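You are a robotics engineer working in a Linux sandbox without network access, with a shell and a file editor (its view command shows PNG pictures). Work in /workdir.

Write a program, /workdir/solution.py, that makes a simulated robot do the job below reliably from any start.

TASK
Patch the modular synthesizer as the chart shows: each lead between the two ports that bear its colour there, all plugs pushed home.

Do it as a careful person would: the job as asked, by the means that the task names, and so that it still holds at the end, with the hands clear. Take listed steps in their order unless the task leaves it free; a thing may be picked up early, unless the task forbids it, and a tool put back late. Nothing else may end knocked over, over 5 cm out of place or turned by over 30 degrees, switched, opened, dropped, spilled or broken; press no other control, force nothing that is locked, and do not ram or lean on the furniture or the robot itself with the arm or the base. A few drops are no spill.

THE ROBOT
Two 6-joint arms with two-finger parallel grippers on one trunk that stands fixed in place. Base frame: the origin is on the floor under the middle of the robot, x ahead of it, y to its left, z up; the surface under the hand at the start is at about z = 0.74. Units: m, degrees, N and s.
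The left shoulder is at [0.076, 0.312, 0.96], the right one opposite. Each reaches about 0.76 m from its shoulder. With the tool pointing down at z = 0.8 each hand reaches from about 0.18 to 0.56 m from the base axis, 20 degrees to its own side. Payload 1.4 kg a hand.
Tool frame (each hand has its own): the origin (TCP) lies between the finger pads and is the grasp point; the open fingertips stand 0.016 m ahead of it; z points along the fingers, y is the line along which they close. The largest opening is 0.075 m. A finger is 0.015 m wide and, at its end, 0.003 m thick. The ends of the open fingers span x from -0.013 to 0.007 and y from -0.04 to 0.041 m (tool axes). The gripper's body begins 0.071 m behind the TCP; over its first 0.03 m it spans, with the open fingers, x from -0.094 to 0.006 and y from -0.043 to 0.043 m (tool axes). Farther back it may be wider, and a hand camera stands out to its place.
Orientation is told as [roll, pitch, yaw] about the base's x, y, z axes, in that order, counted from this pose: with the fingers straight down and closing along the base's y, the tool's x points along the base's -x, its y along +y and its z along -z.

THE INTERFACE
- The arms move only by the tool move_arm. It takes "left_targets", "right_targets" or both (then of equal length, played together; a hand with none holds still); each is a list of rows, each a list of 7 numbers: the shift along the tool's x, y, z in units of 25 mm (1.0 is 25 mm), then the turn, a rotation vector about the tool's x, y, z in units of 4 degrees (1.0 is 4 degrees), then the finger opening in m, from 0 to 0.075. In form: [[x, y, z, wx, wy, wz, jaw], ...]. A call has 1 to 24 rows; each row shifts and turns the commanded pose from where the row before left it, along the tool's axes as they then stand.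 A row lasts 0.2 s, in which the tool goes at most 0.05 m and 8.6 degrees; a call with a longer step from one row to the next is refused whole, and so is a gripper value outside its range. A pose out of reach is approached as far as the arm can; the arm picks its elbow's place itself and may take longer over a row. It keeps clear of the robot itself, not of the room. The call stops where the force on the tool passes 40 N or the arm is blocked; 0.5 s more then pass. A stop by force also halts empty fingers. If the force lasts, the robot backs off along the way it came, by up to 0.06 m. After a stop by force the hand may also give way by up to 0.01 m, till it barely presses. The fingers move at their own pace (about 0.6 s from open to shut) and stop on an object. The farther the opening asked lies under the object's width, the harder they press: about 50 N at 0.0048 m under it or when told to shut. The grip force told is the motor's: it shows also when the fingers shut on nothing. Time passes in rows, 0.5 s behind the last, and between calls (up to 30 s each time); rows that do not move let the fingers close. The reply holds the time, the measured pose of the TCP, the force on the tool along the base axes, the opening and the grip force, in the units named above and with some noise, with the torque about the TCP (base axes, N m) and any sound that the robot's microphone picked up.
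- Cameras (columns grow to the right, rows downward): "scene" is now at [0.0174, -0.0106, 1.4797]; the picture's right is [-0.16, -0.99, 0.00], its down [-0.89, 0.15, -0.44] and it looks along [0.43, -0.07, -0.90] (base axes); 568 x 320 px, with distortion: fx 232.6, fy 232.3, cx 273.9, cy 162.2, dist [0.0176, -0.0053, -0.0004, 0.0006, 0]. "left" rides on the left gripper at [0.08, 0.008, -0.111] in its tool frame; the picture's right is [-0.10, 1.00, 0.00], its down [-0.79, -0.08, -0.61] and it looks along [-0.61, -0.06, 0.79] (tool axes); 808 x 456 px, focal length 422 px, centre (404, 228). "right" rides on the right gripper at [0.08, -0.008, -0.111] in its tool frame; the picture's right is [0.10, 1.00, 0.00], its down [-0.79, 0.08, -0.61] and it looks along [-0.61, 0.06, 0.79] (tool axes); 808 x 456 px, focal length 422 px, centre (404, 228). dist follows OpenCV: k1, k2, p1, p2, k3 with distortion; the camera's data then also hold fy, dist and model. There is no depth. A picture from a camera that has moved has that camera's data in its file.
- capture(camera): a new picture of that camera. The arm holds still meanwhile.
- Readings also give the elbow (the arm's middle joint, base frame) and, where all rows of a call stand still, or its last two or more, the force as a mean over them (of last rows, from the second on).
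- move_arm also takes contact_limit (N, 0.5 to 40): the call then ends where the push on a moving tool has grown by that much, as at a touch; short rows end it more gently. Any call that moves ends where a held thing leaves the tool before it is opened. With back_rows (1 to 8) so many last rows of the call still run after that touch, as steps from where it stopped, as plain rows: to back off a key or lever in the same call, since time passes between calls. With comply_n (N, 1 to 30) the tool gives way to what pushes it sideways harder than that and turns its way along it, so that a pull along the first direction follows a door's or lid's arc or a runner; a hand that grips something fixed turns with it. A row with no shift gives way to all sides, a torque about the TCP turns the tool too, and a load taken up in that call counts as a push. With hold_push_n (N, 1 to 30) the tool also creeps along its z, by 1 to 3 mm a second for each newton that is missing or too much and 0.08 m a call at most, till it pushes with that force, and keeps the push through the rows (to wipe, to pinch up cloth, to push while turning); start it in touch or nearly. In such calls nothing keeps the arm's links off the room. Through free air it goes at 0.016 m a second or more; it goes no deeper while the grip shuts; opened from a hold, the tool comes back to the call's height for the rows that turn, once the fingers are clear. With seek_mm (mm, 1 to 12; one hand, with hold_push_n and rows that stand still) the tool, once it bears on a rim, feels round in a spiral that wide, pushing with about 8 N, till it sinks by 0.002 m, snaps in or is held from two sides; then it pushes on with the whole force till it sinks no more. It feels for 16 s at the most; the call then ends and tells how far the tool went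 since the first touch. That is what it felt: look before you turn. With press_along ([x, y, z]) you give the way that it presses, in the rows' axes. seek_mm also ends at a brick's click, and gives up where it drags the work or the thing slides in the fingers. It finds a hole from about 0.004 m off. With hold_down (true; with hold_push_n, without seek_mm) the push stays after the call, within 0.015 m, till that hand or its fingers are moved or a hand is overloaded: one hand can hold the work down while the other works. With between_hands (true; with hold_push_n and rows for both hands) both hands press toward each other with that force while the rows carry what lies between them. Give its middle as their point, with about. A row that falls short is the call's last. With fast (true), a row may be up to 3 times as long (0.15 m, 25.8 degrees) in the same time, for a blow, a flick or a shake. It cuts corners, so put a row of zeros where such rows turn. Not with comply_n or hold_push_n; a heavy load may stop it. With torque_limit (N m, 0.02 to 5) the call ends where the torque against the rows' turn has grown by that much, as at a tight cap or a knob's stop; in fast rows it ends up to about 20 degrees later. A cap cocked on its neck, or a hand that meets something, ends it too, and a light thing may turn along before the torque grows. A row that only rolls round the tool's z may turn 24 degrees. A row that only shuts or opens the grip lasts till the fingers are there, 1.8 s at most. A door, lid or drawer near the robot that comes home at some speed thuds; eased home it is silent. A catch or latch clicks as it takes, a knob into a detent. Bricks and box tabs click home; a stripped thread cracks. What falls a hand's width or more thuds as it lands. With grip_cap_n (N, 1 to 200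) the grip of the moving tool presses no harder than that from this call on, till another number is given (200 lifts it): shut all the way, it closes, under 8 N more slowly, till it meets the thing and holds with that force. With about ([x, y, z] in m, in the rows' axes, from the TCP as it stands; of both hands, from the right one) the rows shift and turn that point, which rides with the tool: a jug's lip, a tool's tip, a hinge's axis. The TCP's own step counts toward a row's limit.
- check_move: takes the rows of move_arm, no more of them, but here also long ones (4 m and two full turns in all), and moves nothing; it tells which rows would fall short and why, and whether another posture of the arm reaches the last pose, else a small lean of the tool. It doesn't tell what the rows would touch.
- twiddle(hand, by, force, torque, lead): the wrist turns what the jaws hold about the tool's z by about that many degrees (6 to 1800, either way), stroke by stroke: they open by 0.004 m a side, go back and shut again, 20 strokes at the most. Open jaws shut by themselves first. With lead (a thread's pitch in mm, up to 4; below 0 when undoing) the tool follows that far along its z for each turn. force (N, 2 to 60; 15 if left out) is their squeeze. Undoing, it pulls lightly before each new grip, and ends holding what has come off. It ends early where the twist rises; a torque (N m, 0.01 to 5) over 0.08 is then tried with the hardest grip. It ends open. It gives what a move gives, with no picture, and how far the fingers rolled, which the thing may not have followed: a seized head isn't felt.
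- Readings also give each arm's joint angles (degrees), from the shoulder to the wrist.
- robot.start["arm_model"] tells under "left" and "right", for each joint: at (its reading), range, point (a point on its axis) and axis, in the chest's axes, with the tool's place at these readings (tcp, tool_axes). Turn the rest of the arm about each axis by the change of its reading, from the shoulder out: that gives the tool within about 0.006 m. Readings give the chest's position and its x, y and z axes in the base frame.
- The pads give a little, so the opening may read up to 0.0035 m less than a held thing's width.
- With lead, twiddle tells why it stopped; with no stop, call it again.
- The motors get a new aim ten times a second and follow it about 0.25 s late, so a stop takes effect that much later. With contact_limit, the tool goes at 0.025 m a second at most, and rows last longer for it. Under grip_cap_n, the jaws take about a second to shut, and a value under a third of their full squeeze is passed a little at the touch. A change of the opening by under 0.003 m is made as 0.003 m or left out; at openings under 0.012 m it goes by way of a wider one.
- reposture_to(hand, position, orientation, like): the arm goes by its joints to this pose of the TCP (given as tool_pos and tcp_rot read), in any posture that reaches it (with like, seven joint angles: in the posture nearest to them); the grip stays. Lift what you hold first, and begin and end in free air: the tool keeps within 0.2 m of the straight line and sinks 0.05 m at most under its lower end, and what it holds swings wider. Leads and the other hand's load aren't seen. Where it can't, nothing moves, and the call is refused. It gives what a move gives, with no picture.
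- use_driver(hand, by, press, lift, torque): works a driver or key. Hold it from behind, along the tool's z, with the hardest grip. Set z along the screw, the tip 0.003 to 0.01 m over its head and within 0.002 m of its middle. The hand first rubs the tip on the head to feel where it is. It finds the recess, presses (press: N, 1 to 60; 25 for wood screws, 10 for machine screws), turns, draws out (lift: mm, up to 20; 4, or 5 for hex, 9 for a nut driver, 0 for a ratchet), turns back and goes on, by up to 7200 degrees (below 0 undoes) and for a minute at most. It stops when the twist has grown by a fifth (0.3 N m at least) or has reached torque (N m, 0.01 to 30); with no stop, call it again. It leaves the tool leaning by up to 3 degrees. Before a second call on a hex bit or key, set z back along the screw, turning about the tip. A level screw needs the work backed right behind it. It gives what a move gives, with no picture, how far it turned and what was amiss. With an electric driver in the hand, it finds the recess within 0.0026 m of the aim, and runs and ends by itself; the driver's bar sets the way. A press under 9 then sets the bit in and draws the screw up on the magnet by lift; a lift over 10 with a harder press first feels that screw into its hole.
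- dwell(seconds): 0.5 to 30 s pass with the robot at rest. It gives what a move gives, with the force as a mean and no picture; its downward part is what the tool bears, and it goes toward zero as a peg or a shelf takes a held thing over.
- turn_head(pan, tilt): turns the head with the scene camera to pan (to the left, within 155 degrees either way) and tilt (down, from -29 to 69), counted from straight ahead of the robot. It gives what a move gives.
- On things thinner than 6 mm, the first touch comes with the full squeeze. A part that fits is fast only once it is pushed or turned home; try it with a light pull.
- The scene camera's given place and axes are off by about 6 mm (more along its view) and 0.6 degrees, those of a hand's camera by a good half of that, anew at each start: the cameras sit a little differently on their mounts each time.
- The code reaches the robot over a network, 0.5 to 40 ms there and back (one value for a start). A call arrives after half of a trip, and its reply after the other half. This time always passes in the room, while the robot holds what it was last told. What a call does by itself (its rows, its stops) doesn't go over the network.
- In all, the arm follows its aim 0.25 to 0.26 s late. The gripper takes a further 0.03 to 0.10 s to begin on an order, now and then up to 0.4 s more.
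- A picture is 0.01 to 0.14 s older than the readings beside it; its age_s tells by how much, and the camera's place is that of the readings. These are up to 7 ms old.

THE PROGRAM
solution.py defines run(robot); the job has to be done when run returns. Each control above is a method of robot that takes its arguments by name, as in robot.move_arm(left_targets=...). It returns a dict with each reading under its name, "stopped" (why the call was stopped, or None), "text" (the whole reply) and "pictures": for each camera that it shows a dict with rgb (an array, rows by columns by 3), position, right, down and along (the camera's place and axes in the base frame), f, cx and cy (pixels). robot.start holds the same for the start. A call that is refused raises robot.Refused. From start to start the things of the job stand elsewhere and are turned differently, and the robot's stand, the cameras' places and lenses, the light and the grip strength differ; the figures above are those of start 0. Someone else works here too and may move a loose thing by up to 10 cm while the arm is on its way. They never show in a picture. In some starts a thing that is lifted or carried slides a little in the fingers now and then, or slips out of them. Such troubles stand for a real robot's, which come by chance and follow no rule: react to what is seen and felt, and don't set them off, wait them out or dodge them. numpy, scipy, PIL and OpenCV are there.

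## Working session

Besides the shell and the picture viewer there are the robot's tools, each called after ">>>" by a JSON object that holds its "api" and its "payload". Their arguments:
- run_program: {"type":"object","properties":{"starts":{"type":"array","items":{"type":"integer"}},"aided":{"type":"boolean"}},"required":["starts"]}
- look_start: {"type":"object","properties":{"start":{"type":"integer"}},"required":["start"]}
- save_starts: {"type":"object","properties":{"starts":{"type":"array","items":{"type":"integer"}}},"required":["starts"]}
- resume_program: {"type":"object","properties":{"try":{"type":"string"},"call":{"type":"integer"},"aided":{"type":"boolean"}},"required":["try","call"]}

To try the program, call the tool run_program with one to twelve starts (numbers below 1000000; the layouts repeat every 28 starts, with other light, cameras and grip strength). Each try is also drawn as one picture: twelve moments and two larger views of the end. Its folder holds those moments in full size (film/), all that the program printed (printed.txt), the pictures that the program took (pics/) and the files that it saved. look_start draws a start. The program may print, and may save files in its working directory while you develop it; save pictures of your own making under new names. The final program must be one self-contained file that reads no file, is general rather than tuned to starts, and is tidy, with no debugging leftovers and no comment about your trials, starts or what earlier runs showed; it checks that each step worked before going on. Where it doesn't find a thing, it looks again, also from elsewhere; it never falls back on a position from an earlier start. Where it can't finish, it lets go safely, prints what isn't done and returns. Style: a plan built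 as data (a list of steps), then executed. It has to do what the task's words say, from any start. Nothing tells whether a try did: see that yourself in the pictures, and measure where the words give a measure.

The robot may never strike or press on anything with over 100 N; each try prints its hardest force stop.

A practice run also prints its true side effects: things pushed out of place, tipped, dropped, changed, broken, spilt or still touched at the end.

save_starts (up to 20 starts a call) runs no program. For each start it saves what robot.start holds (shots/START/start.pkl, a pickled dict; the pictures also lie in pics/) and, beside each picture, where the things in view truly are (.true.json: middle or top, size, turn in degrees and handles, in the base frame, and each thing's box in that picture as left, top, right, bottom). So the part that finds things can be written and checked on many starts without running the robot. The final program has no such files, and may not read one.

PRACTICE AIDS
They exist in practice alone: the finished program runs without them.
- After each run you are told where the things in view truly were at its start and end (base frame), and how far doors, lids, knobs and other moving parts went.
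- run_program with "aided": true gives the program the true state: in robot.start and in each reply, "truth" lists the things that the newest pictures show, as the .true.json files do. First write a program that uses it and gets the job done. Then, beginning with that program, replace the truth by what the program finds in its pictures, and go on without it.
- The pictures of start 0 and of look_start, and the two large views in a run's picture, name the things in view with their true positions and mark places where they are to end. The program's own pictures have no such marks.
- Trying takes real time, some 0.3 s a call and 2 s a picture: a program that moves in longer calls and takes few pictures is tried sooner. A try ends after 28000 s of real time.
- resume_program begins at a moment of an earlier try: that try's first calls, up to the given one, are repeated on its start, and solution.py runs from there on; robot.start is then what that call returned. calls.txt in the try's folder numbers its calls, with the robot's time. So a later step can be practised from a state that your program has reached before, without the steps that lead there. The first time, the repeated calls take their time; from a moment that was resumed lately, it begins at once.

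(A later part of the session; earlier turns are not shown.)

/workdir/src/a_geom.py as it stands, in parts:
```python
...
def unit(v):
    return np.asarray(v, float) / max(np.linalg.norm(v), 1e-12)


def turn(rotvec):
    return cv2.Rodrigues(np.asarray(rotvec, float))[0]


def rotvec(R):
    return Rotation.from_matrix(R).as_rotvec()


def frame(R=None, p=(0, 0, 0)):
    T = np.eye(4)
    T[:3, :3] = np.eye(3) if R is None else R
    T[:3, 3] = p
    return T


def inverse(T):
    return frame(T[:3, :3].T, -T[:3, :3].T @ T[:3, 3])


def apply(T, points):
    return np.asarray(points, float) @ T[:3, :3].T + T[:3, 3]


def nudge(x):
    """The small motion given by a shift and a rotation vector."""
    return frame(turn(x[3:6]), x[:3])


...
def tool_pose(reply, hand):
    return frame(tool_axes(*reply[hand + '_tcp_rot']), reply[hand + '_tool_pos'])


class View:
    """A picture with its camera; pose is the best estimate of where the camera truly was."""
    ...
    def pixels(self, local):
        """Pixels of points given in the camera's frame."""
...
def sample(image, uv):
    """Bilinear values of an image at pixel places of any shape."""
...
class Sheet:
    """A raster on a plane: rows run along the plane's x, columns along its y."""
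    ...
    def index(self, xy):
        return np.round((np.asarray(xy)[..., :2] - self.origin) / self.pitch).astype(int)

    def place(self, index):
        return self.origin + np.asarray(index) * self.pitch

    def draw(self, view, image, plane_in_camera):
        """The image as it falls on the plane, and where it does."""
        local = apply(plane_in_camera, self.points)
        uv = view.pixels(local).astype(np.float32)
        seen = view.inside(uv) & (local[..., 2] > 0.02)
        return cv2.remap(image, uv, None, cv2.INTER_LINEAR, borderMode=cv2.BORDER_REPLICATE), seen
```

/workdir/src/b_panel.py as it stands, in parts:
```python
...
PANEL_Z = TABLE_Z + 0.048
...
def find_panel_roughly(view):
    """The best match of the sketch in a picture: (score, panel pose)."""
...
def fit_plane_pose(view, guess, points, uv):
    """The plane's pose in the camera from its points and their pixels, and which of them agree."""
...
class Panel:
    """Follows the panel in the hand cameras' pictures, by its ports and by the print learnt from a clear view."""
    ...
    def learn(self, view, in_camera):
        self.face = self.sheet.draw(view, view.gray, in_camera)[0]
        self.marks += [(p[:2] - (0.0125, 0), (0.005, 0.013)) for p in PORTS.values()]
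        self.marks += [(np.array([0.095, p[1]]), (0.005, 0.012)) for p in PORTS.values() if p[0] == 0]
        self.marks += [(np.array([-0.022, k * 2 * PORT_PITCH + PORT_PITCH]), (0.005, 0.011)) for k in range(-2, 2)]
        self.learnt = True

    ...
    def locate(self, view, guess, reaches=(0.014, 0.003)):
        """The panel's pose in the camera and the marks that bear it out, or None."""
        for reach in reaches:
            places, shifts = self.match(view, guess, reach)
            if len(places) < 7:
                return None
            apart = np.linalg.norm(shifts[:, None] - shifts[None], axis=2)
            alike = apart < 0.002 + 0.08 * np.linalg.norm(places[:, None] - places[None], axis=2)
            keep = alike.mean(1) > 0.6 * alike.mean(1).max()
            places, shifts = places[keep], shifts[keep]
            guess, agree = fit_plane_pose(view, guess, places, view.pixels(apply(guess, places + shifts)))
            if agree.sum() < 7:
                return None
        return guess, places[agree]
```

View /workdir/view/a.png

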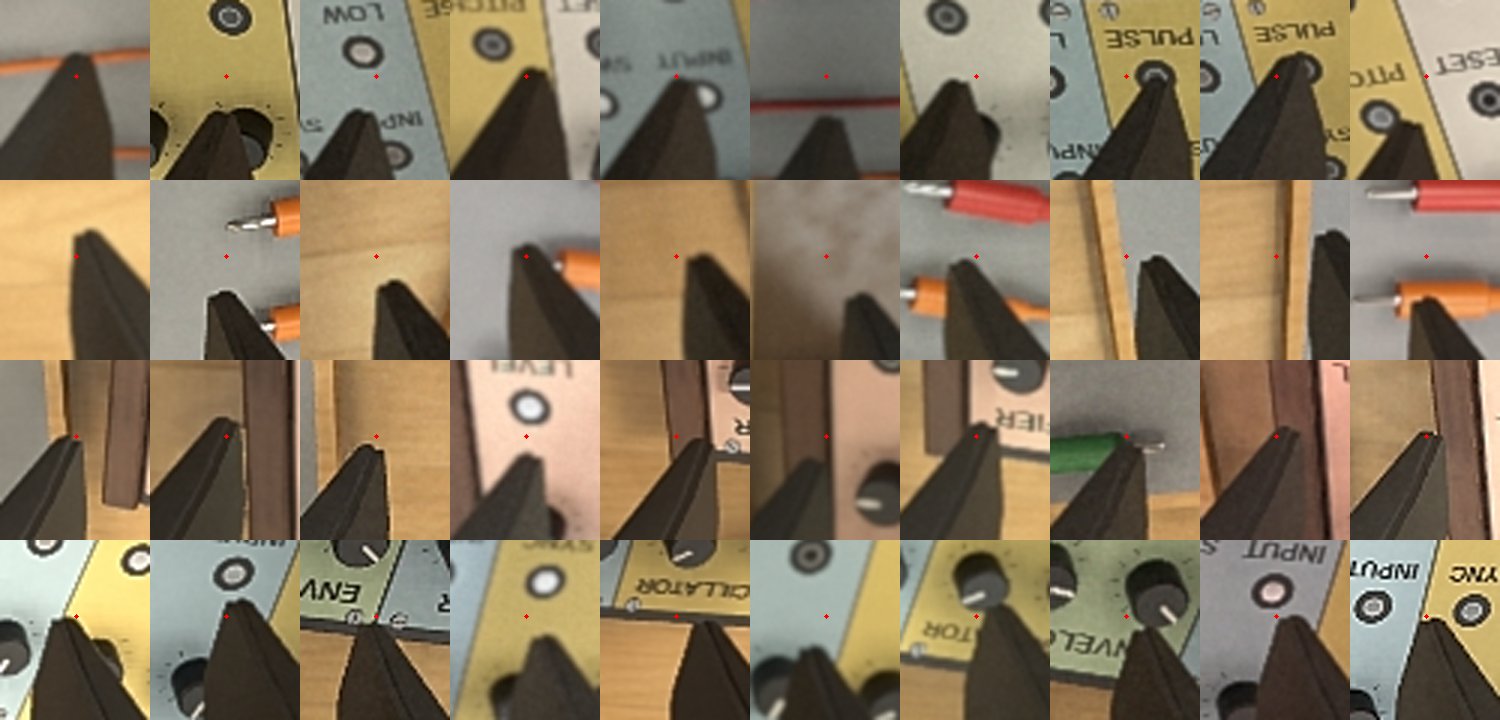

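```bash
cd /workdir; python3 - <<'E'
s=open('src/b_panel.py').read()
s=s.replace('''        """The panel's pose in the camera and the marks that bear it out, or None."""''','''        """The panel's pose in the camera, the marks that bear it out and their pixels; or None."""''')
s=s.replace('''            guess, agree = fit_plane_pose(view, guess, places, view.pixels(apply(guess, places + shifts)))
''','''            uv = view.pixels(apply(guess, places + shifts))
            guess, agree = fit_plane_pose(view, guess, places, uv)
''').replace("return guess, places[agree]\n","return guess, places[agree], uv[agree]\n")
open('src/b_panel.py','w').write(s)
E
cat > src/c_arm.py <<'E'


# ---------------------------------------------------------------- the arms' true geometry

FINGER_TIP = np.array([0.006, 0.0013, 0.016])      # the corner that the camera sees, beyond half the opening
LINK_MASSES = (1.0, 1.0, 0.45, 0.4, 0.9)
SAG_PER_NM = np.radians([0, 0.05, 0.05, 0.3, 0.6, 0])


class Linkage:
    """One arm's joints. The true angles differ from the read ones by offsets and by sag."""

    def __init__(self, start, hand):
        model = start['arm_model'][hand]
        chest = frame(np.array(start['chest axes']).T, start['chest position'])
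        self.used = [i for i, axis in enumerate(model['axis']) if np.linalg.norm(axis) > 0.5]
        self.rest = np.radians(model['at'])[self.used]
        self.limits = np.radians(model['range'])[self.used]
        self.pivots = apply(chest, np.array(model['point'])[self.used])
        self.axes = np.array([unit(chest[:3, :3] @ model['axis'][i]) for i in self.used])
        axes = Rotation.from_matrix(np.array(model['tool_axes']).T).as_matrix()
        self.tool = chest @ frame(axes, model['tcp'])
        self.camera = inverse(tool_pose(start, hand)) @ View(start['pictures'][hand]).told
        self.offsets, self.mount = np.zeros(6), np.zeros(6)

    def chain(self, q):
        R, t, pivots, axes = np.eye(3), np.zeros(3), [], []
        for pivot, axis, angle in zip(self.pivots, self.axes, q - self.rest):
            pivots.append(R @ pivot + t)
            axes.append(R @ axis)
            R = R @ turn(axis * angle)
            t = pivots[-1] - R @ pivot
        return frame(R, t) @ self.tool, np.array(pivots), np.array(axes)

    def sag(self, q):
        tool, pivots, axes = self.chain(q)
        centres = np.array([(pivots[1] + pivots[2]) / 2, (pivots[2] + pivots[3]) / 2, pivots[3], pivots[4],
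                            apply(tool, (-0.04, 0, -0.1))])
        weights = np.outer(LINK_MASSES, -9.8 * UP)
        borne = np.array([2, 3, 3, 4, 6])[None] > np.arange(6)[:, None]
        moments = np.cross(centres[None] - pivots[:, None], weights[None]) * borne[..., None]
        return SAG_PER_NM * np.einsum('jmk,jk->j', moments, axes)

    def solve(self, pose, q):
        """Joint angles near q for a tool pose, whether or not they are in range; None if there are none."""
        for _ in range(40):
            tool, pivots, axes = self.chain(q)
            error = np.r_[pose[:3, 3] - tool[:3, 3], 0.2 * rotvec(pose[:3, :3] @ tool[:3, :3].T)]
            if np.abs(error).max() < 2e-5:
                return q
            J = np.vstack([np.cross(axes, tool[:3, 3] - pivots).T, 0.2 * axes.T])
            step = np.linalg.solve(J.T @ J + 1e-6 * np.eye(6), J.T @ error)
            q = np.clip(q + step * min(1, 0.5 / np.abs(step).max()), self.limits[:, 0] - 0.5, self.limits[:, 1] + 0.5)
        return None

    def angles_for(self, true_pose, q):
        """The angles that are read when the tool truly has this pose."""
        q = self.solve(true_pose, q)
        return None if q is None else q - self.offsets - self.sag(q)

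    def true_pose(self, q):
        return self.chain(q + self.offsets + self.sag(q))[0]

    def camera_in_tool(self):
        return self.camera @ nudge(self.mount)

    def slack(self, q):
        """Degrees left to the nearest joint limit."""
        if q is None:
            return -90.0
        return np.degrees(np.minimum(q - self.limits[:, 0], self.limits[:, 1] - q).min())


def find_finger_tips(views, camera, opening):
    """The pixels of both open fingertips, from pictures of one hand with different backgrounds."""
    lightest = np.max([v.rgb.max(2) / np.percentile(v.gray, 80) for v in views], 0).astype(np.float32)
    tips = []
    for side in (-1, 1):
        corner = (FINGER_TIP + (0, opening / 2, 0)) * (1, side, 1)
        expected = views[0].pixels(apply(inverse(camera), corner))
        grid = np.stack(np.meshgrid(np.arange(-32, 32, 0.25), np.arange(-30, 55, 0.25)), -1) + expected
        patch = sample(lightest, grid)
        dark = (patch < (np.percentile(patch[-60:], 15) + np.percentile(patch[:60], 30)) / 2).astype(np.uint8)
        _, labels = cv2.connectedComponents(dark)
        finger = labels == np.bincount(labels[-1], weights=dark[-1]).argmax()
        top = np.flatnonzero(finger.sum(1) >= 8)[0]
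        cap = np.flatnonzero(finger[top + 10])
        if top < 4 or not 8 < len(cap) < 60:
            return None
        tips.append((corner, np.array([grid[0, cap, 0].mean(), grid[top, 0, 1]])))
    return tips


class Calibration:
    """Fits both arms' joint offsets and camera mounts, and the panel's pose, to all sightings of the panel."""
    ARM_SPREAD = np.r_[np.radians([0.4, 0.4, 0.4, 3, 3, 3]), [0.003] * 3, np.radians([0.3] * 3)]
    PANEL_SPREAD = np.r_[0.05, 0.05, 0.001, np.radians([0.3, 0.3, 10])]

    def __init__(self, linkages):
        self.linkages = linkages
        self.sightings, self.tips = [], {hand: [] for hand in HANDS}
        self.rough, self.x = [], np.zeros(24)

    def place_panel(self, pose):
        """The panel stands at a new place, about here."""
        yaw = np.arctan2(pose[1, 0], pose[0, 0])
        self.rough.append(frame(turn(UP * yaw), (*pose[:2, 3], PANEL_Z)))
        self.x = np.r_[self.x, np.zeros(6)]

    def panel(self, k=-1):
        return self.rough[k] @ nudge(self.x[24:].reshape(-1, 6)[k] * self.PANEL_SPREAD)

    def add(self, hand, q, in_camera, places):
        spread = np.cov(places[:, :2].T)
        values, vectors = np.linalg.eigh(spread)
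        arms = np.c_[(vectors * np.sqrt(2 * values)).T, [0, 0]]
        points = places.mean(0) + np.vstack([arms, -arms])
        self.sightings.append((hand, q + self.linkages[hand].sag(q), len(self.rough) - 1,
                               points, apply(in_camera, points)))

    def adopt(self, x):
        self.x = x
        for hand, own in zip(HANDS, x[:24].reshape(2, 12) * self.ARM_SPREAD):
            self.linkages[hand].offsets, self.linkages[hand].mount = own[:6], own[6:]

    def misses(self, x):
        self.adopt(x)
        cameras = {hand: link.camera_in_tool() for hand, link in self.linkages.items()}
        panels = [self.panel(k) for k in range(len(self.rough))]
        out = [x]
        for hand, q, k, points, seen in self.sightings:
            link = self.linkages[hand]
            camera = link.chain(q + link.offsets)[0] @ cameras[hand]
            out.append((apply(inverse(camera) @ panels[k], points) - seen).ravel() / 0.001)
        for hand, tips in self.tips.items():
            for corner, ray in tips:
                local = apply(inverse(cameras[hand]), corner)
                out.append((local[:2] - ray * local[2]) / 0.00025)
        return np.concatenate(out)

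    def fit(self):
        self.adopt(least_squares(self.misses, self.x, loss='soft_l1', f_scale=2.0, max_nfev=8).x)
E
cat > t8.py <<'E'
import pickle,time,sys
for f in ['a_geom','b_panel','c_arm']: exec(open(f'src/{f}.py').read())
np.set_printoptions(suppress=True,precision=2,linewidth=220)
for s in range(3):
    start,log=pickle.load(open(f'runs/006_start{s}/log.pkl','rb'))
    L={h:Linkage(start,h) for h in HANDS}; C=Calibration(L)
    sc,P=find_panel_roughly(View(log[0][2])); C.place_panel(P)
    pan=Panel(); out=[]; n={h:0 for h in HANDS}; errs=[]; rec=[]
    for h in HANDS:
        vs=[View(pic) for c,rd,pic in log[1:-4] if c==h][:6]
    for c,rd,pic in log[1:-4]:
        v=View(pic); lk=L[c]
        q=lk.solve(tool_pose(rd,c),np.radians(rd[c+'_joint angles'])[lk.used])
        v.pose=lk.true_pose(q)@lk.camera_in_tool()
        Q=find_panel_roughly(v)[1] if n[c]==0 else C.panel()
        g=inverse(v.pose)@Q
        got=pan.locate(v,g,(0.014,0.006,0.003))
        if got is None: continue
        if not pan.learnt: pan.learn(v,got[0])
        d=np.linalg.norm(apply(got[0],got[1].mean(0))-apply(g,got[1].mean(0)))
        errs.append(f'{c[0]}{len(got[1])}:{d*1000:.1f}')
        C.add(c,q,got[0],got[1]); n[c]+=1; rec.append((c,q,got))
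        if n[c] in (1,2,3,4,6,10,20): t=time.time(); C.fit(); t=time.time()-t
    C.fit(); print(' '.join(errs)); print(t,C.panel()[:3,3]*1000,np.degrees(rotvec(C.panel()[:3,:3])), 'rms',np.std(C.misses(C.x)[30:]))
    for h in HANDS: print(np.degrees(L[h].offsets),L[h].mount[:3]*1000,np.degrees(L[h].mount[3:]))
    pickle.dump((start,C.panel(),rec),open(f'cal{s}.pkl','wb'))
E
python3 t8.py
```

```text
r20:5.3 r23:3.7 r20:1.0 r23:2.1 r27:3.9 r45:3.0 r23:0.9 r27:1.5 r42:1.8 r16:0.7 r44:1.8 r22:1.3 r19:0.7 r47:1.0 r48:0.7 r49:1.4 r27:1.2 r43:0.6 r26:0.5 r24:1.2 r22:1.0 r49:1.0 r51:0.7 r10:1.5 r34:0.6 r9:0.5 l51:1.7 l32:1.8 l22:1.6 l17:3.1 l21:3.2 l26:1.6 l21:3.7 l22:2.8 l21:1.2 l44:3.1 l40:0.9 l19:1.5 l45:1.9 l30:1.1 l20:0.5 l21:0.4 l17:0.8 l17:0.6 l27:0.5 l38:1.0 l29:1.3 l32:0.3 l19:1.0 l16:2.3 l38:1.2 l16:1.7
0.7813587188720703 [310.3    7.34 786.67] [-0.26  1.21 -4.14] rms 0.5994658961005658
[-1.29  0.33  0.66  2.65 -0.48 -0.29] [-0.5   4.94 -0.4 ] [-0.03 -0.21 -0.14]
[ 2.35 -0.23  0.35 -0.26  2.42  0.16] [ 1.4   3.61 -3.43] [ 0.37 -0.02 -0.05]
r18:9.0 r13:15.6 r34:7.5 r24:3.1 r14:0.2 r23:1.0 r25:1.8 r18:1.5 r26:1.0 r13:1.2 r18:1.1 r31:1.2 r36:0.9 r35:0.8 r19:2.4 r32:0.5 r19:0.8 r12:3.6 r20:0.5 r31:1.1 r32:0.5 r20:1.6 r38:1.4 r7:1.5 r19:2.1 l47:6.3 l19:5.9 l13:2.3 l23:4.8 l25:3.0 l29:2.3 l21:2.5 l30:1.1 l17:1.3 l32:3.7 l28:1.5 l23:1.4 l38:0.8 l32:1.0 l21:1.6 l34:1.6 l8:1.4 l17:0.9 l34:1.0 l36:1.1 l18:1.2 l27:1.5 l10:1.9 l31:4.0
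0.8292076587677002 [368.89 -45.77 784.51] [ 0.17  0.96 -2.56] rms 0.7312174920449802
[-1.71  0.16  0.18 -1.07  0.62  3.13] [ 0.81 -1.49 -2.78] [-0.16 -0.05 -0.1 ]
[ 1.09  0.07  0.09 -4.9  -0.72  2.47] [-0.68  3.09 -1.33] [-0.4  -0.16 -0.08]
r20:8.7 r22:13.3 r16:0.9 r15:0.8 r33:3.1 r31:2.4 r17:0.4 r27:0.9 r31:1.9 r18:0.6 r30:1.3 r16:0.9 r17:0.6 r37:0.8 r39:0.5 r40:1.4 r23:2.1 r33:0.3 r21:0.5 r18:2.5 r22:0.8 r38:0.7 r38:0.6 r22:1.4 r42:1.0 r7:1.4 r22:1.1 l49:4.5 l23:4.2 l11:0.7 l20:1.9 l20:2.4 l30:0.9 l21:2.5 l31:2.0 l20:0.1 l36:1.7 l34:1.0 l32:0.7 l36:3.1 l27:1.6 l17:1.0 l29:1.0 l12:0.9 l19:1.0 l29:0.5 l39:0.9 l20:1.4 l31:0.7 l13:0.9 l19:1.1
0.75758957862854 [364.35 -50.43 786.46] [ 0.04  0.54 -5.03] rms 0.5862425676077982
[ 0.49 -0.21 -0.38 -2.7   1.9  -2.62] [-1.09 -1.41  4.3 ] [0.08 0.25 0.26]
[ 0.23 -0.27 -0.09 -2.91  0.31  3.81] [ 0.42  0.77 -2.63] [-0.15  0.05  0.07]
```

```bash
cd /workdir; cat > t9.py <<'E'
import pickle,time,sys
for f in ['a_geom','b_panel','c_arm']: exec(open(f'src/{f}.py').read())
np.set_printoptions(suppress=True,precision=2,linewidth=220)
groups=dict(off=(6,np.radians([.5,.5,.5,3,3,3])),mnt=(6,[.003]*3+[.005]*3),gain=(6,[.01]*6),sag=(6,[.003]*6),baset=(3,[.003]*3),baser=(3,[.015]*3),lash=(6,[.004]*6),hand=(6,[.003]*3+[.03]*3),links=(9,[.002]*9))
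for s in range(3):
  start,P,rec=pickle.load(open(f'cal{s}.pkl','rb'))
  P=frame(turn(UP*np.arctan2(P[1,0],P[0,0])),(*P[:2,3],.788))
  L={h:Linkage(start,h) for h in HANDS}
  pre=[];prev={}
  for h,q,got in rec:
      pl=got[1]; w,V=np.linalg.eigh(np.cov(pl[:,:2].T)); a=np.c_[(V*np.sqrt(2*w)).T,[0,0]]; pts=pl.mean(0)+np.vstack([a,-a])
      S=SAG_PER_NM.copy(); SAG_PER_NM=np.ones(6); tau=L[h].sag(q); SAG_PER_NM=S
      if len(pl)>=15: pre.append((h,q,tau,pts,apply(got[0],pts),np.sign(q-prev.get(h,q))))
      prev[h]=q
  for extra in [[],['gain'],['baset','baser'],['baser'],['lash'],['hand'],['gain','baser','lash']]:
    names=['off','mnt','sag']+extra
    n=sum(groups[g][0] for g in names)
    def un(y):
        o={}
        for k,h in enumerate(HANDS):
            i=3+k*n; o[h]={g:np.zeros(groups[g][0]) for g in groups}
            for g in names: o[h][g]=y[i:i+groups[g][0]]*groups[g][1]; i+=groups[g][0]
        return o
    def res(y):
        o=un(y); Pn=P@frame(turn(UP*y[2]*.1),(y[0]*.05,y[1]*.05,0)); r=[y]
        for h,q,tau,pts,seen,sg in pre:
            a=o[h]; l=L[h]
            C=frame(p=l.pivots[0])@nudge(np.r_[a['baset'],a['baser']])@frame(p=-l.pivots[0])@l.chain(q+a['off']+a['gain']*(q-l.rest)+(a['sag']+SAG_PER_NM)*tau+a['lash']*sg)[0]@nudge(a['hand'])@l.camera@nudge(a['mnt'])
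            r.append((apply(inverse(C)@Pn,pts)-seen).ravel()*2000)
        return np.concatenate(r)
    y=least_squares(res,np.zeros(3+2*n),loss='soft_l1',max_nfev=12).x; o=un(y)
    Pn=P@frame(turn(UP*y[2]*.1),(y[0]*.05,y[1]*.05,0))
    print(s,extra,'rms %.2f'%(np.std(res(y)[len(y):])/2),Pn[:2,3]*1000,np.degrees(rotvec(Pn[:3,:3]))[2].round(2), [ (g,(o[h][g]*(1000 if g in('baset',) else 100 if g=='gain' else 57.3)).round(2).tolist()) for h in HANDS for g in (extra if len(extra)<3 else [])])
E
python3 t9.py
```

```text
0 [] rms 0.75 [311.16   8.58] -4.07 []
0 ['gain'] rms 0.71 [312.1    7.96] -4.09 [('gain', [-0.74, -0.28, -0.1, -1.11, -1.43, -0.16]), ('gain', [-0.56, -0.02, 0.04, -0.04, -0.31, -0.14])]
0 ['baset', 'baser'] rms 0.59 [313.21   5.73] -4.74 [('baset', [2.23, -1.39, -2.17]), ('baser', [0.32, -1.26, 0.71]), ('baset', [-2.24, 1.4, -1.02]), ('baser', [0.02, -0.75, 1.26])]
0 ['baser'] rms 0.59 [314.18   8.09] -4.12 [('baser', [0.05, -1.6, 1.08]), ('baser', [0.08, -0.79, 1.82])]
0 ['lash'] rms 0.67 [312.56   8.74] -3.93 [('lash', [-0.12, -0.03, -0.0, -0.01, -0.08, -0.09]), ('lash', [-0.1, -0.07, -0.05, -0.07, -0.11, 0.04])]
0 ['hand'] rms 0.82 [311.9    8.85] -3.89 [('hand', [-0.09, -0.04, -0.07, 0.15, -0.05, 0.18]), ('hand', [0.01, 0.05, -0.1, 0.23, 0.32, -0.18])]
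0 ['gain', 'baser', 'lash'] rms 0.45 [314.26   8.19] -4.23 []
1 [] rms 1.56 [367.32 -53.55] -3.49 []
1 ['gain'] rms 1.25 [367.3  -53.56] -3.36 [('gain', [-0.34, 0.01, -0.12, -0.1, 0.03, -0.18]), ('gain', [0.68, 0.38, -0.34, -0.16, -0.11, 0.04])]
1 ['baset', 'baser'] rms 1.15 [369.72 -50.87] -3.29 [('baset', [0.96, 0.64, 0.09]), ('baser', [0.01, -0.25, 0.72]), ('baset', [-0.96, -0.63, 0.55]), ('baser', [0.09, -0.15, 0.13])]
1 ['baser'] rms 1.22 [369.86 -50.58] -3.17 [('baser', [0.03, -0.28, 0.83]), ('baser', [0.11, -0.17, 0.15])]
1 ['lash'] rms 0.95 [370.49 -49.88] -2.97 [('lash', [-0.09, 0.05, -0.0, 0.01, -0.01, -0.05]), ('lash', [0.03, 0.02, 0.0, -0.05, -0.04, -0.02])]
1 ['hand'] rms 0.83 [369.23 -49.04] -2.92 [('hand', [0.08, 0.01, -0.0, 0.27, -0.28, -0.81]), ('hand', [-0.04, -0.0, -0.14, 0.31, -0.54, 0.57])]
1 ['gain', 'baser', 'lash'] rms 1.09 [369.37 -51.13] -3.22 []
2 [] rms 0.95 [365.94 -47.63] -4.83 []
2 ['gain'] rms 0.70 [365.35 -49.47] -4.92 [('gain', [-0.24, -0.03, -0.09, 0.27, 0.16, 0.08]), ('gain', [-0.15, 0.16, -0.13, -0.36, -0.01, -0.02])]
2 ['baset', 'baser'] rms 1.07 [364.5  -47.05] -4.51 [('baset', [0.1, -0.36, -0.06]), ('baser', [-0.01, -0.04, -0.13]), ('baset', [-0.1, 0.35, 0.31]), ('baser', [0.09, -0.15, 0.2])]
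2 ['baser'] rms 0.88 [364.78 -47.47] -4.75 [('baser', [-0.02, -0.03, -0.18]), ('baser', [0.07, -0.2, 0.29])]
2 ['lash'] rms 0.91 [366.12 -47.56] -4.8 [('lash', [-0.05, -0.01, 0.0, 0.02, 0.01, 0.0]), ('lash', [-0.02, 0.01, -0.01, -0.04, 0.0, -0.01])]
2 ['hand'] rms 1.15 [364.8  -47.47] -4.46 [('hand', [-0.02, 0.01, 0.02, -0.43, -0.15, 0.51]), ('hand', [0.01, 0.03, -0.02, 0.29, -0.15, 0.69])]
2 ['gain', 'baser', 'lash'] rms 1.55 [363.47 -46.29] -4.03 []
```

```bash
cd /workdir; python3 - <<'E'
import pickle,cv2,numpy as np
start,log=pickle.load(open('runs/006_start0/log.pkl','rb'))
R=[l for l in log if l[0]=='right']; L=[l for l in log if l[0]=='left']
ims=[R[25][2]['rgb'],R[26][2]['rgb'],L[25][2]['rgb'],L[26][2]['rgb']]
cv2.imwrite('view/a.png',np.vstack([np.hstack(ims[:2]),np.hstack(ims[2:])])[...,::-1])
E
```

```text
(no output)
```

View /workdir/view/a.png

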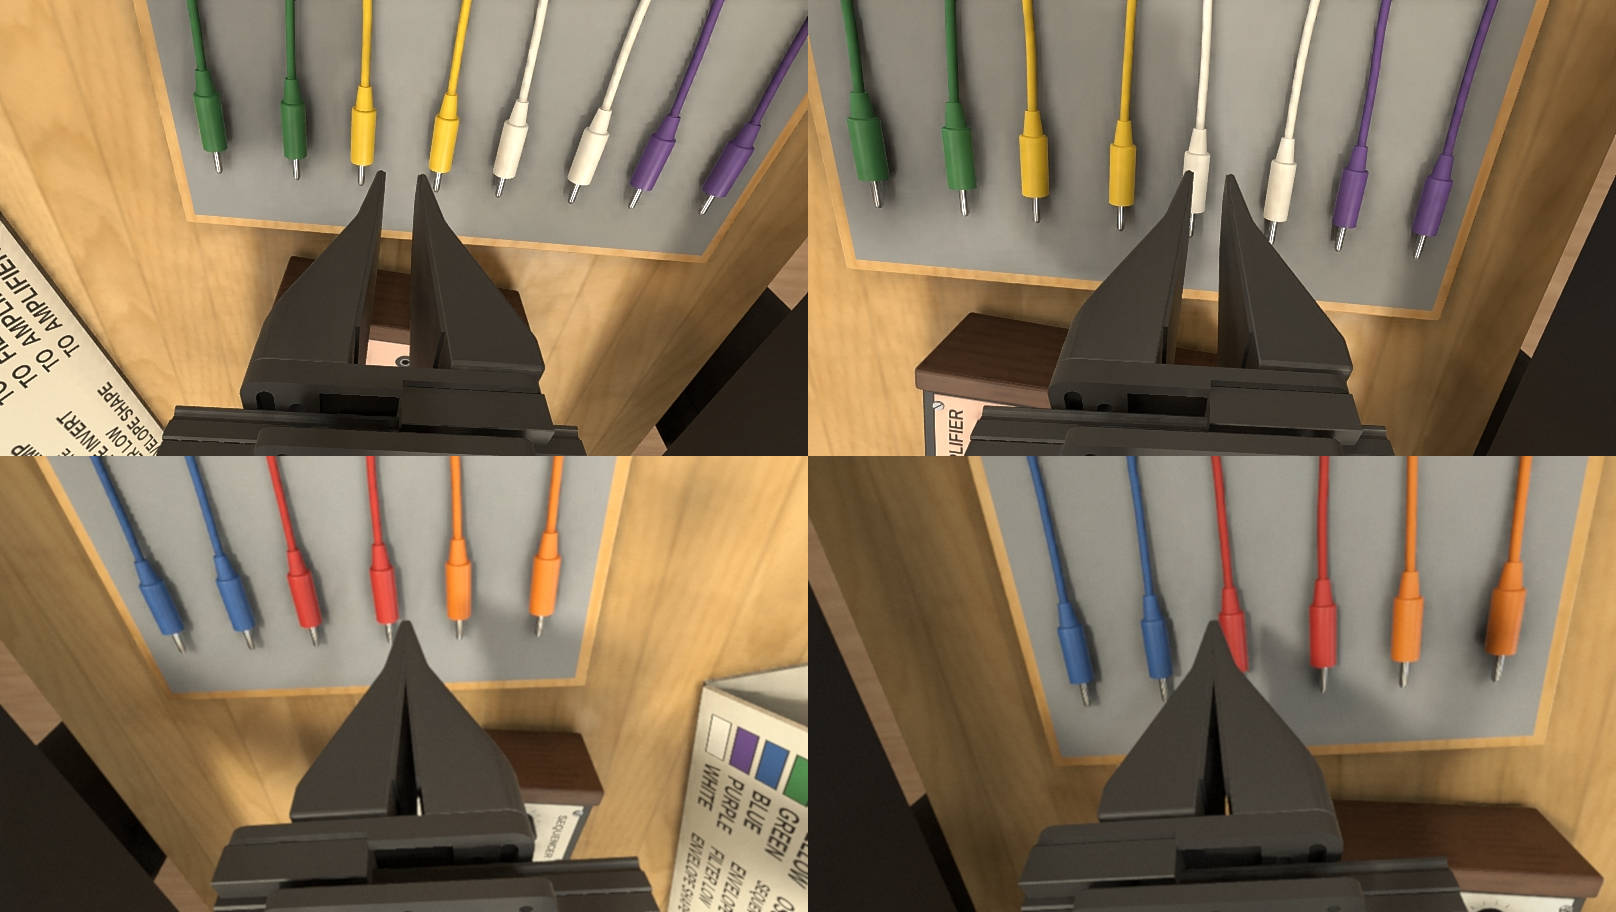

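```bash
cd /workdir; python3 - <<'E'
s=open('src/c_arm.py').read()
i=s.index('class Calibration:')
s=s[:i]+'''def twist_columns(points, pivots, axes):
    """How points move per radian about each axis: shape (points, 3, axes)."""
    return np.cross(axes[None], points[:, None] - pivots[None]).transpose(0, 2, 1)


def motion_columns(points, pose):
    """How points move with a small shift and turn along the axes of a pose: shape (points, 3, 6)."""
    shifts = np.broadcast_to(pose[:3, :3], (len(points), 3, 3))
    return np.concatenate([shifts, twist_columns(points, np.tile(pose[:3, 3], (3, 1)), pose[:3, :3].T)], 2)


class Calibration:
    """Fits the arms' joint offsets, seats and camera mounts, and the panel's pose, to all sightings of the panel."""
    ARM_SPREAD = np.r_[np.radians([0.4, 0.4, 0.4, 3, 3, 3]), [0.003] * 3, np.radians([0.3] * 3),
                       [0.002] * 3, np.radians([0.6] * 3)]
    PANEL_SPREAD = np.r_[0.008, 0.008, 0.0005, np.radians([0.1, 0.1, 2])]

    def __init__(self, linkages):
        self.linkages = linkages
        self.sightings, self.tips = [], {hand: [] for hand in HANDS}
        self.rough, self.x = [], np.zeros(36)

    def place_panel(self, pose):
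        """The panel stands at a new place, about here."""
        yaw = np.arctan2(pose[1, 0], pose[0, 0])
        self.rough.append(frame(turn(UP * yaw), (*pose[:2, 3], PANEL_Z)))
        self.x = np.r_[self.x, np.zeros(6)]

    def panel(self, k=-1):
        return self.rough[k] @ nudge(self.x[36:].reshape(-1, 6)[k])

    def add(self, hand, q, in_camera, places):
        values, vectors = np.linalg.eigh(np.cov(places[:, :2].T))
        spokes = np.c_[(vectors * np.sqrt(2 * np.abs(values))).T, [0, 0]]
        points = places.mean(0) + np.vstack([spokes, -spokes])
        self.sightings.append((hand, q + self.linkages[hand].sag(q), len(self.rough) - 1,
                               points, apply(in_camera, points)))

    def equations(self):
        """Weighted linear equations (A, b) for a correction of all unknowns."""
        for hand, q, k, points, seen in self.sightings:
            link, first = self.linkages[hand], 18 * HANDS.index(hand)
            tool, pivots, axes = link.chain(q + link.offsets, link.seat())
            camera = tool @ link.camera_in_tool()
            seen, due = apply(camera, seen), apply(self.panel(k), points)
            A = np.zeros((len(points), 3, len(self.x)))
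            A[..., first:first + 18] = np.concatenate([twist_columns(seen, pivots, axes), motion_columns(seen, camera),
                                                       motion_columns(seen, frame(p=link.pivots[0]))], 2)
            A[..., 36 + 6 * k:42 + 6 * k] = -motion_columns(due, self.panel(k))
            scale = np.hypot(0.001, np.std(due - seen))
            yield A.reshape(-1, len(self.x)) / scale, (due - seen).ravel() / scale
        for hand, tips in self.tips.items():
            camera, first = self.linkages[hand].camera_in_tool(), 18 * HANDS.index(hand) + 6
            for corner, ray in tips:
                local = apply(inverse(camera), corner)
                across = np.c_[np.eye(2), -ray] / 0.0002
                A = np.zeros((2, len(self.x)))
                A[:, first:first + 6] = across @ motion_columns(local[None], frame())[0]
                yield A, across @ local

    def fit(self, rounds=3):
        weights = 1 / np.r_[self.ARM_SPREAD, self.ARM_SPREAD, np.tile(self.PANEL_SPREAD, len(self.rough))]
        for _ in range(rounds):
            As, bs = zip((np.diag(weights), -self.x * weights), *self.equations())
            A = np.vstack(As)
            self.x = self.x + np.linalg.solve(A.T @ A, A.T @ np.concatenate(bs))
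            for hand, own in zip(HANDS, self.x[:36].reshape(2, 3, 6)):
                link = self.linkages[hand]
                link.offsets, link.mount, link.base = own
'''
s=s.replace('''        self.offsets, self.mount = np.zeros(6), np.zeros(6)

    def chain(self, q):
        R, t, pivots, axes = np.eye(3), np.zeros(3), [], []
''','''        self.offsets, self.mount, self.base = np.zeros((3, 6))

    def seat(self):
        """How the whole arm truly stands off its told place."""
        return frame(p=self.pivots[0]) @ nudge(self.base) @ frame(p=-self.pivots[0])

    def chain(self, q, seat=np.eye(4)):
        R, t, pivots, axes = seat[:3, :3], seat[:3, 3], [], []
''').replace("q = self.solve(true_pose, q)","q = self.solve(inverse(self.seat()) @ true_pose, q)").replace("return self.chain(q + self.offsets + self.sag(q))[0]","return self.chain(q + self.offsets + self.sag(q), self.seat())[0]")
open('src/c_arm.py','w').write(s)
s=open('t8.py').read()
s=s.replace("'rms',np.std(C.misses(C.x)[30:])","'rms',np.std(np.concatenate([b for A,b in C.equations()]))").replace("np.degrees(L[h].mount[3:]))","np.degrees(L[h].mount[3:]),L[h].base[:3]*1000,np.degrees(L[h].base[3:]))")
s=s.replace("""        vs=[View(pic) for c,rd,pic in log[1:-4] if c==h][:6]
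""","""        vs=[View(pic) for c,rd,pic in log[1:-4] if c==h][:5]
        if h=='right':
            tips=find_finger_tips(vs,L[h].camera,0.011); print(tips); C.tips[h]=[(c,(uv-vs[0].c)/vs[0].f) for c,uv in tips]
""")
s+='''    if s==0:
        ims=[]
        for h in HANDS:
            c,rd,pic=[l for l in log if l[0]==h][26]; v=View(pic); lk=L[h]
            q=lk.solve(tool_pose(rd,c),np.radians(rd[c+'_joint angles'])[lk.used]); v.pose=lk.true_pose(q)@lk.camera_in_tool()
            sg=1 if h=='left' else -1
            sh=Sheet(0.2,0.46,*sorted([sg*.215,sg*.305]),1/6000)
            im=sh.draw(v,v.rgb,inverse(v.pose)@frame(p=(0,0,.7545)))[0].transpose(1,0,2).copy()
            for y in range(0,90,10): cv2.line(im,(0,y*6),(1600,y*6),(0,255,255))
            ims.append(im[:540])
        cv2.imwrite('view/a.png',np.vstack(ims)[...,::-1])
'''
open('t8.py','w').write(s)
E
python3 t8.py
```

```text
[(array([ 0.01, -0.01,  0.02]), array([380.9 , 170.03])), (array([0.01, 0.01, 0.02]), array([421.74, 173.61]))]
r20:5.3 r23:6.7 r20:1.0 r23:1.5 r27:3.2 r45:1.4 r23:1.0 r27:1.4 r42:1.4 r16:0.8 r44:2.0 r22:1.4 r19:1.2 r47:0.8 r48:1.0 r49:1.7 r27:1.0 r43:0.7 r26:0.6 r24:1.1 r22:0.9 r49:1.1 r51:0.9 r10:1.6 r34:1.0 r9:0.9 l51:1.7 l32:1.3 l22:1.9 l17:3.5 l21:2.8 l26:1.0 l22:3.3 l22:2.7 l21:0.9 l44:2.8 l40:1.3 l19:1.7 l45:1.5 l30:1.1 l20:0.7 l21:1.0 l17:0.4 l17:0.5 l27:0.7 l38:1.4 l29:1.0 l32:0.4 l19:1.4 l16:2.5 l38:2.0 l16:1.0
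0.08370351791381836 [313.65   5.13 788.23] [ 0.01  0.09 -4.71] rms 0.5235639374665991
[-0.28  0.3   0.75  2.61 -0.47 -0.35] [-0.33  4.98 -0.51] [-0.04 -0.23 -0.16] [ 2.7  -1.57 -2.54] [ 0.29 -1.28  0.63]
[ 0.52 -0.58  0.53 -0.32  2.45  0.35] [ 0.84  1.93 -2.95] [ 0.19  0.11 -0.16] [-1.7   1.16 -1.16] [-0.07 -0.6   1.16]
[(array([ 0.01, -0.01,  0.02]), array([388.67, 162.83])), (array([0.01, 0.01, 0.02]), array([429.01, 166.65]))]
r18:9.0 r18:6.0 r12:0.8 r13:1.7 r34:2.7 r24:1.7 r14:1.0 r23:1.0 r25:1.5 r18:0.8 r26:1.2 r13:1.0 r18:0.4 r31:0.9 r36:0.7 r35:1.2 r19:2.0 r32:0.7 r19:1.1 r12:3.5 r20:0.6 r31:0.9 r32:0.6 r20:1.3 r38:1.0 r7:1.1 r19:1.5 l47:6.3 l19:4.6 l13:2.0 l23:3.6 l25:2.6 l29:1.2 l21:2.5 l30:1.0 l17:0.6 l32:3.1 l28:1.0 l23:0.8 l38:1.3 l32:1.1 l21:0.5 l34:0.8 l8:0.4 l17:1.1 l34:0.9 l36:0.9 l18:1.8 l27:0.9 l10:1.2 l31:1.7
0.07991504669189453 [369.1  -48.42 787.96] [ 0.03  0.04 -2.8 ] rms 0.5361364871039004
[-0.3  -0.1   0.25 -1.25  0.53  3.4 ] [ 0.62 -2.1  -1.96] [-0.14 -0.05 -0.1 ] [ 1.71  2.63 -0.96] [ 0.12 -0.78  0.67]
[ 0.33  0.01  0.16 -5.03 -0.81  2.59] [-0.48  2.28  0.13] [-0.32 -0.15 -0.21] [-1.9  -3.16  1.54] [-0.24 -0.85  0.75]
[(array([ 0.01, -0.01,  0.02]), array([383.86, 173.64])), (array([0.01, 0.01, 0.02]), array([423.98, 176.78]))]
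r20:8.7 r22:5.8 r16:1.2 r15:0.8 r33:1.7 r31:1.5 r16:0.8 r27:0.8 r31:1.4 r18:0.6 r30:1.5 r16:1.0 r17:0.7 r37:0.8 r39:0.7 r40:1.6 r23:1.7 r33:0.4 r21:0.8 r18:1.9 r22:0.8 r38:0.9 r38:0.6 r22:1.3 r42:0.8 r7:1.7 r22:0.9 l49:4.5 l23:2.6 l11:1.0 l20:2.1 l20:2.5 l30:1.4 l21:2.3 l31:1.4 l20:0.5 l36:2.3 l34:1.3 l32:0.9 l36:2.6 l27:1.4 l17:0.9 l29:0.9 l12:0.5 l19:1.0 l29:0.4 l39:0.9 l20:1.0 l31:1.0 l13:1.1 l19:1.8
0.07131147384643555 [365.12 -49.55 788.03] [ 0.01  0.04 -5.01] rms 0.5098387210206423
[ 0.09 -0.38 -0.3  -2.68  1.92 -2.7 ] [-1.03 -1.45  4.09] [0.04 0.25 0.26] [-0.82 -0.51 -0.68] [ 0.04 -0.3  -0.21]
[ 0.08 -0.01 -0.1  -2.98  0.37  3.9 ] [ 0.22 -0.18 -2.01] [-0.17  0.11  0.09] [-0.53  1.11  0.21] [ 0.04 -0.71  0.18]
```

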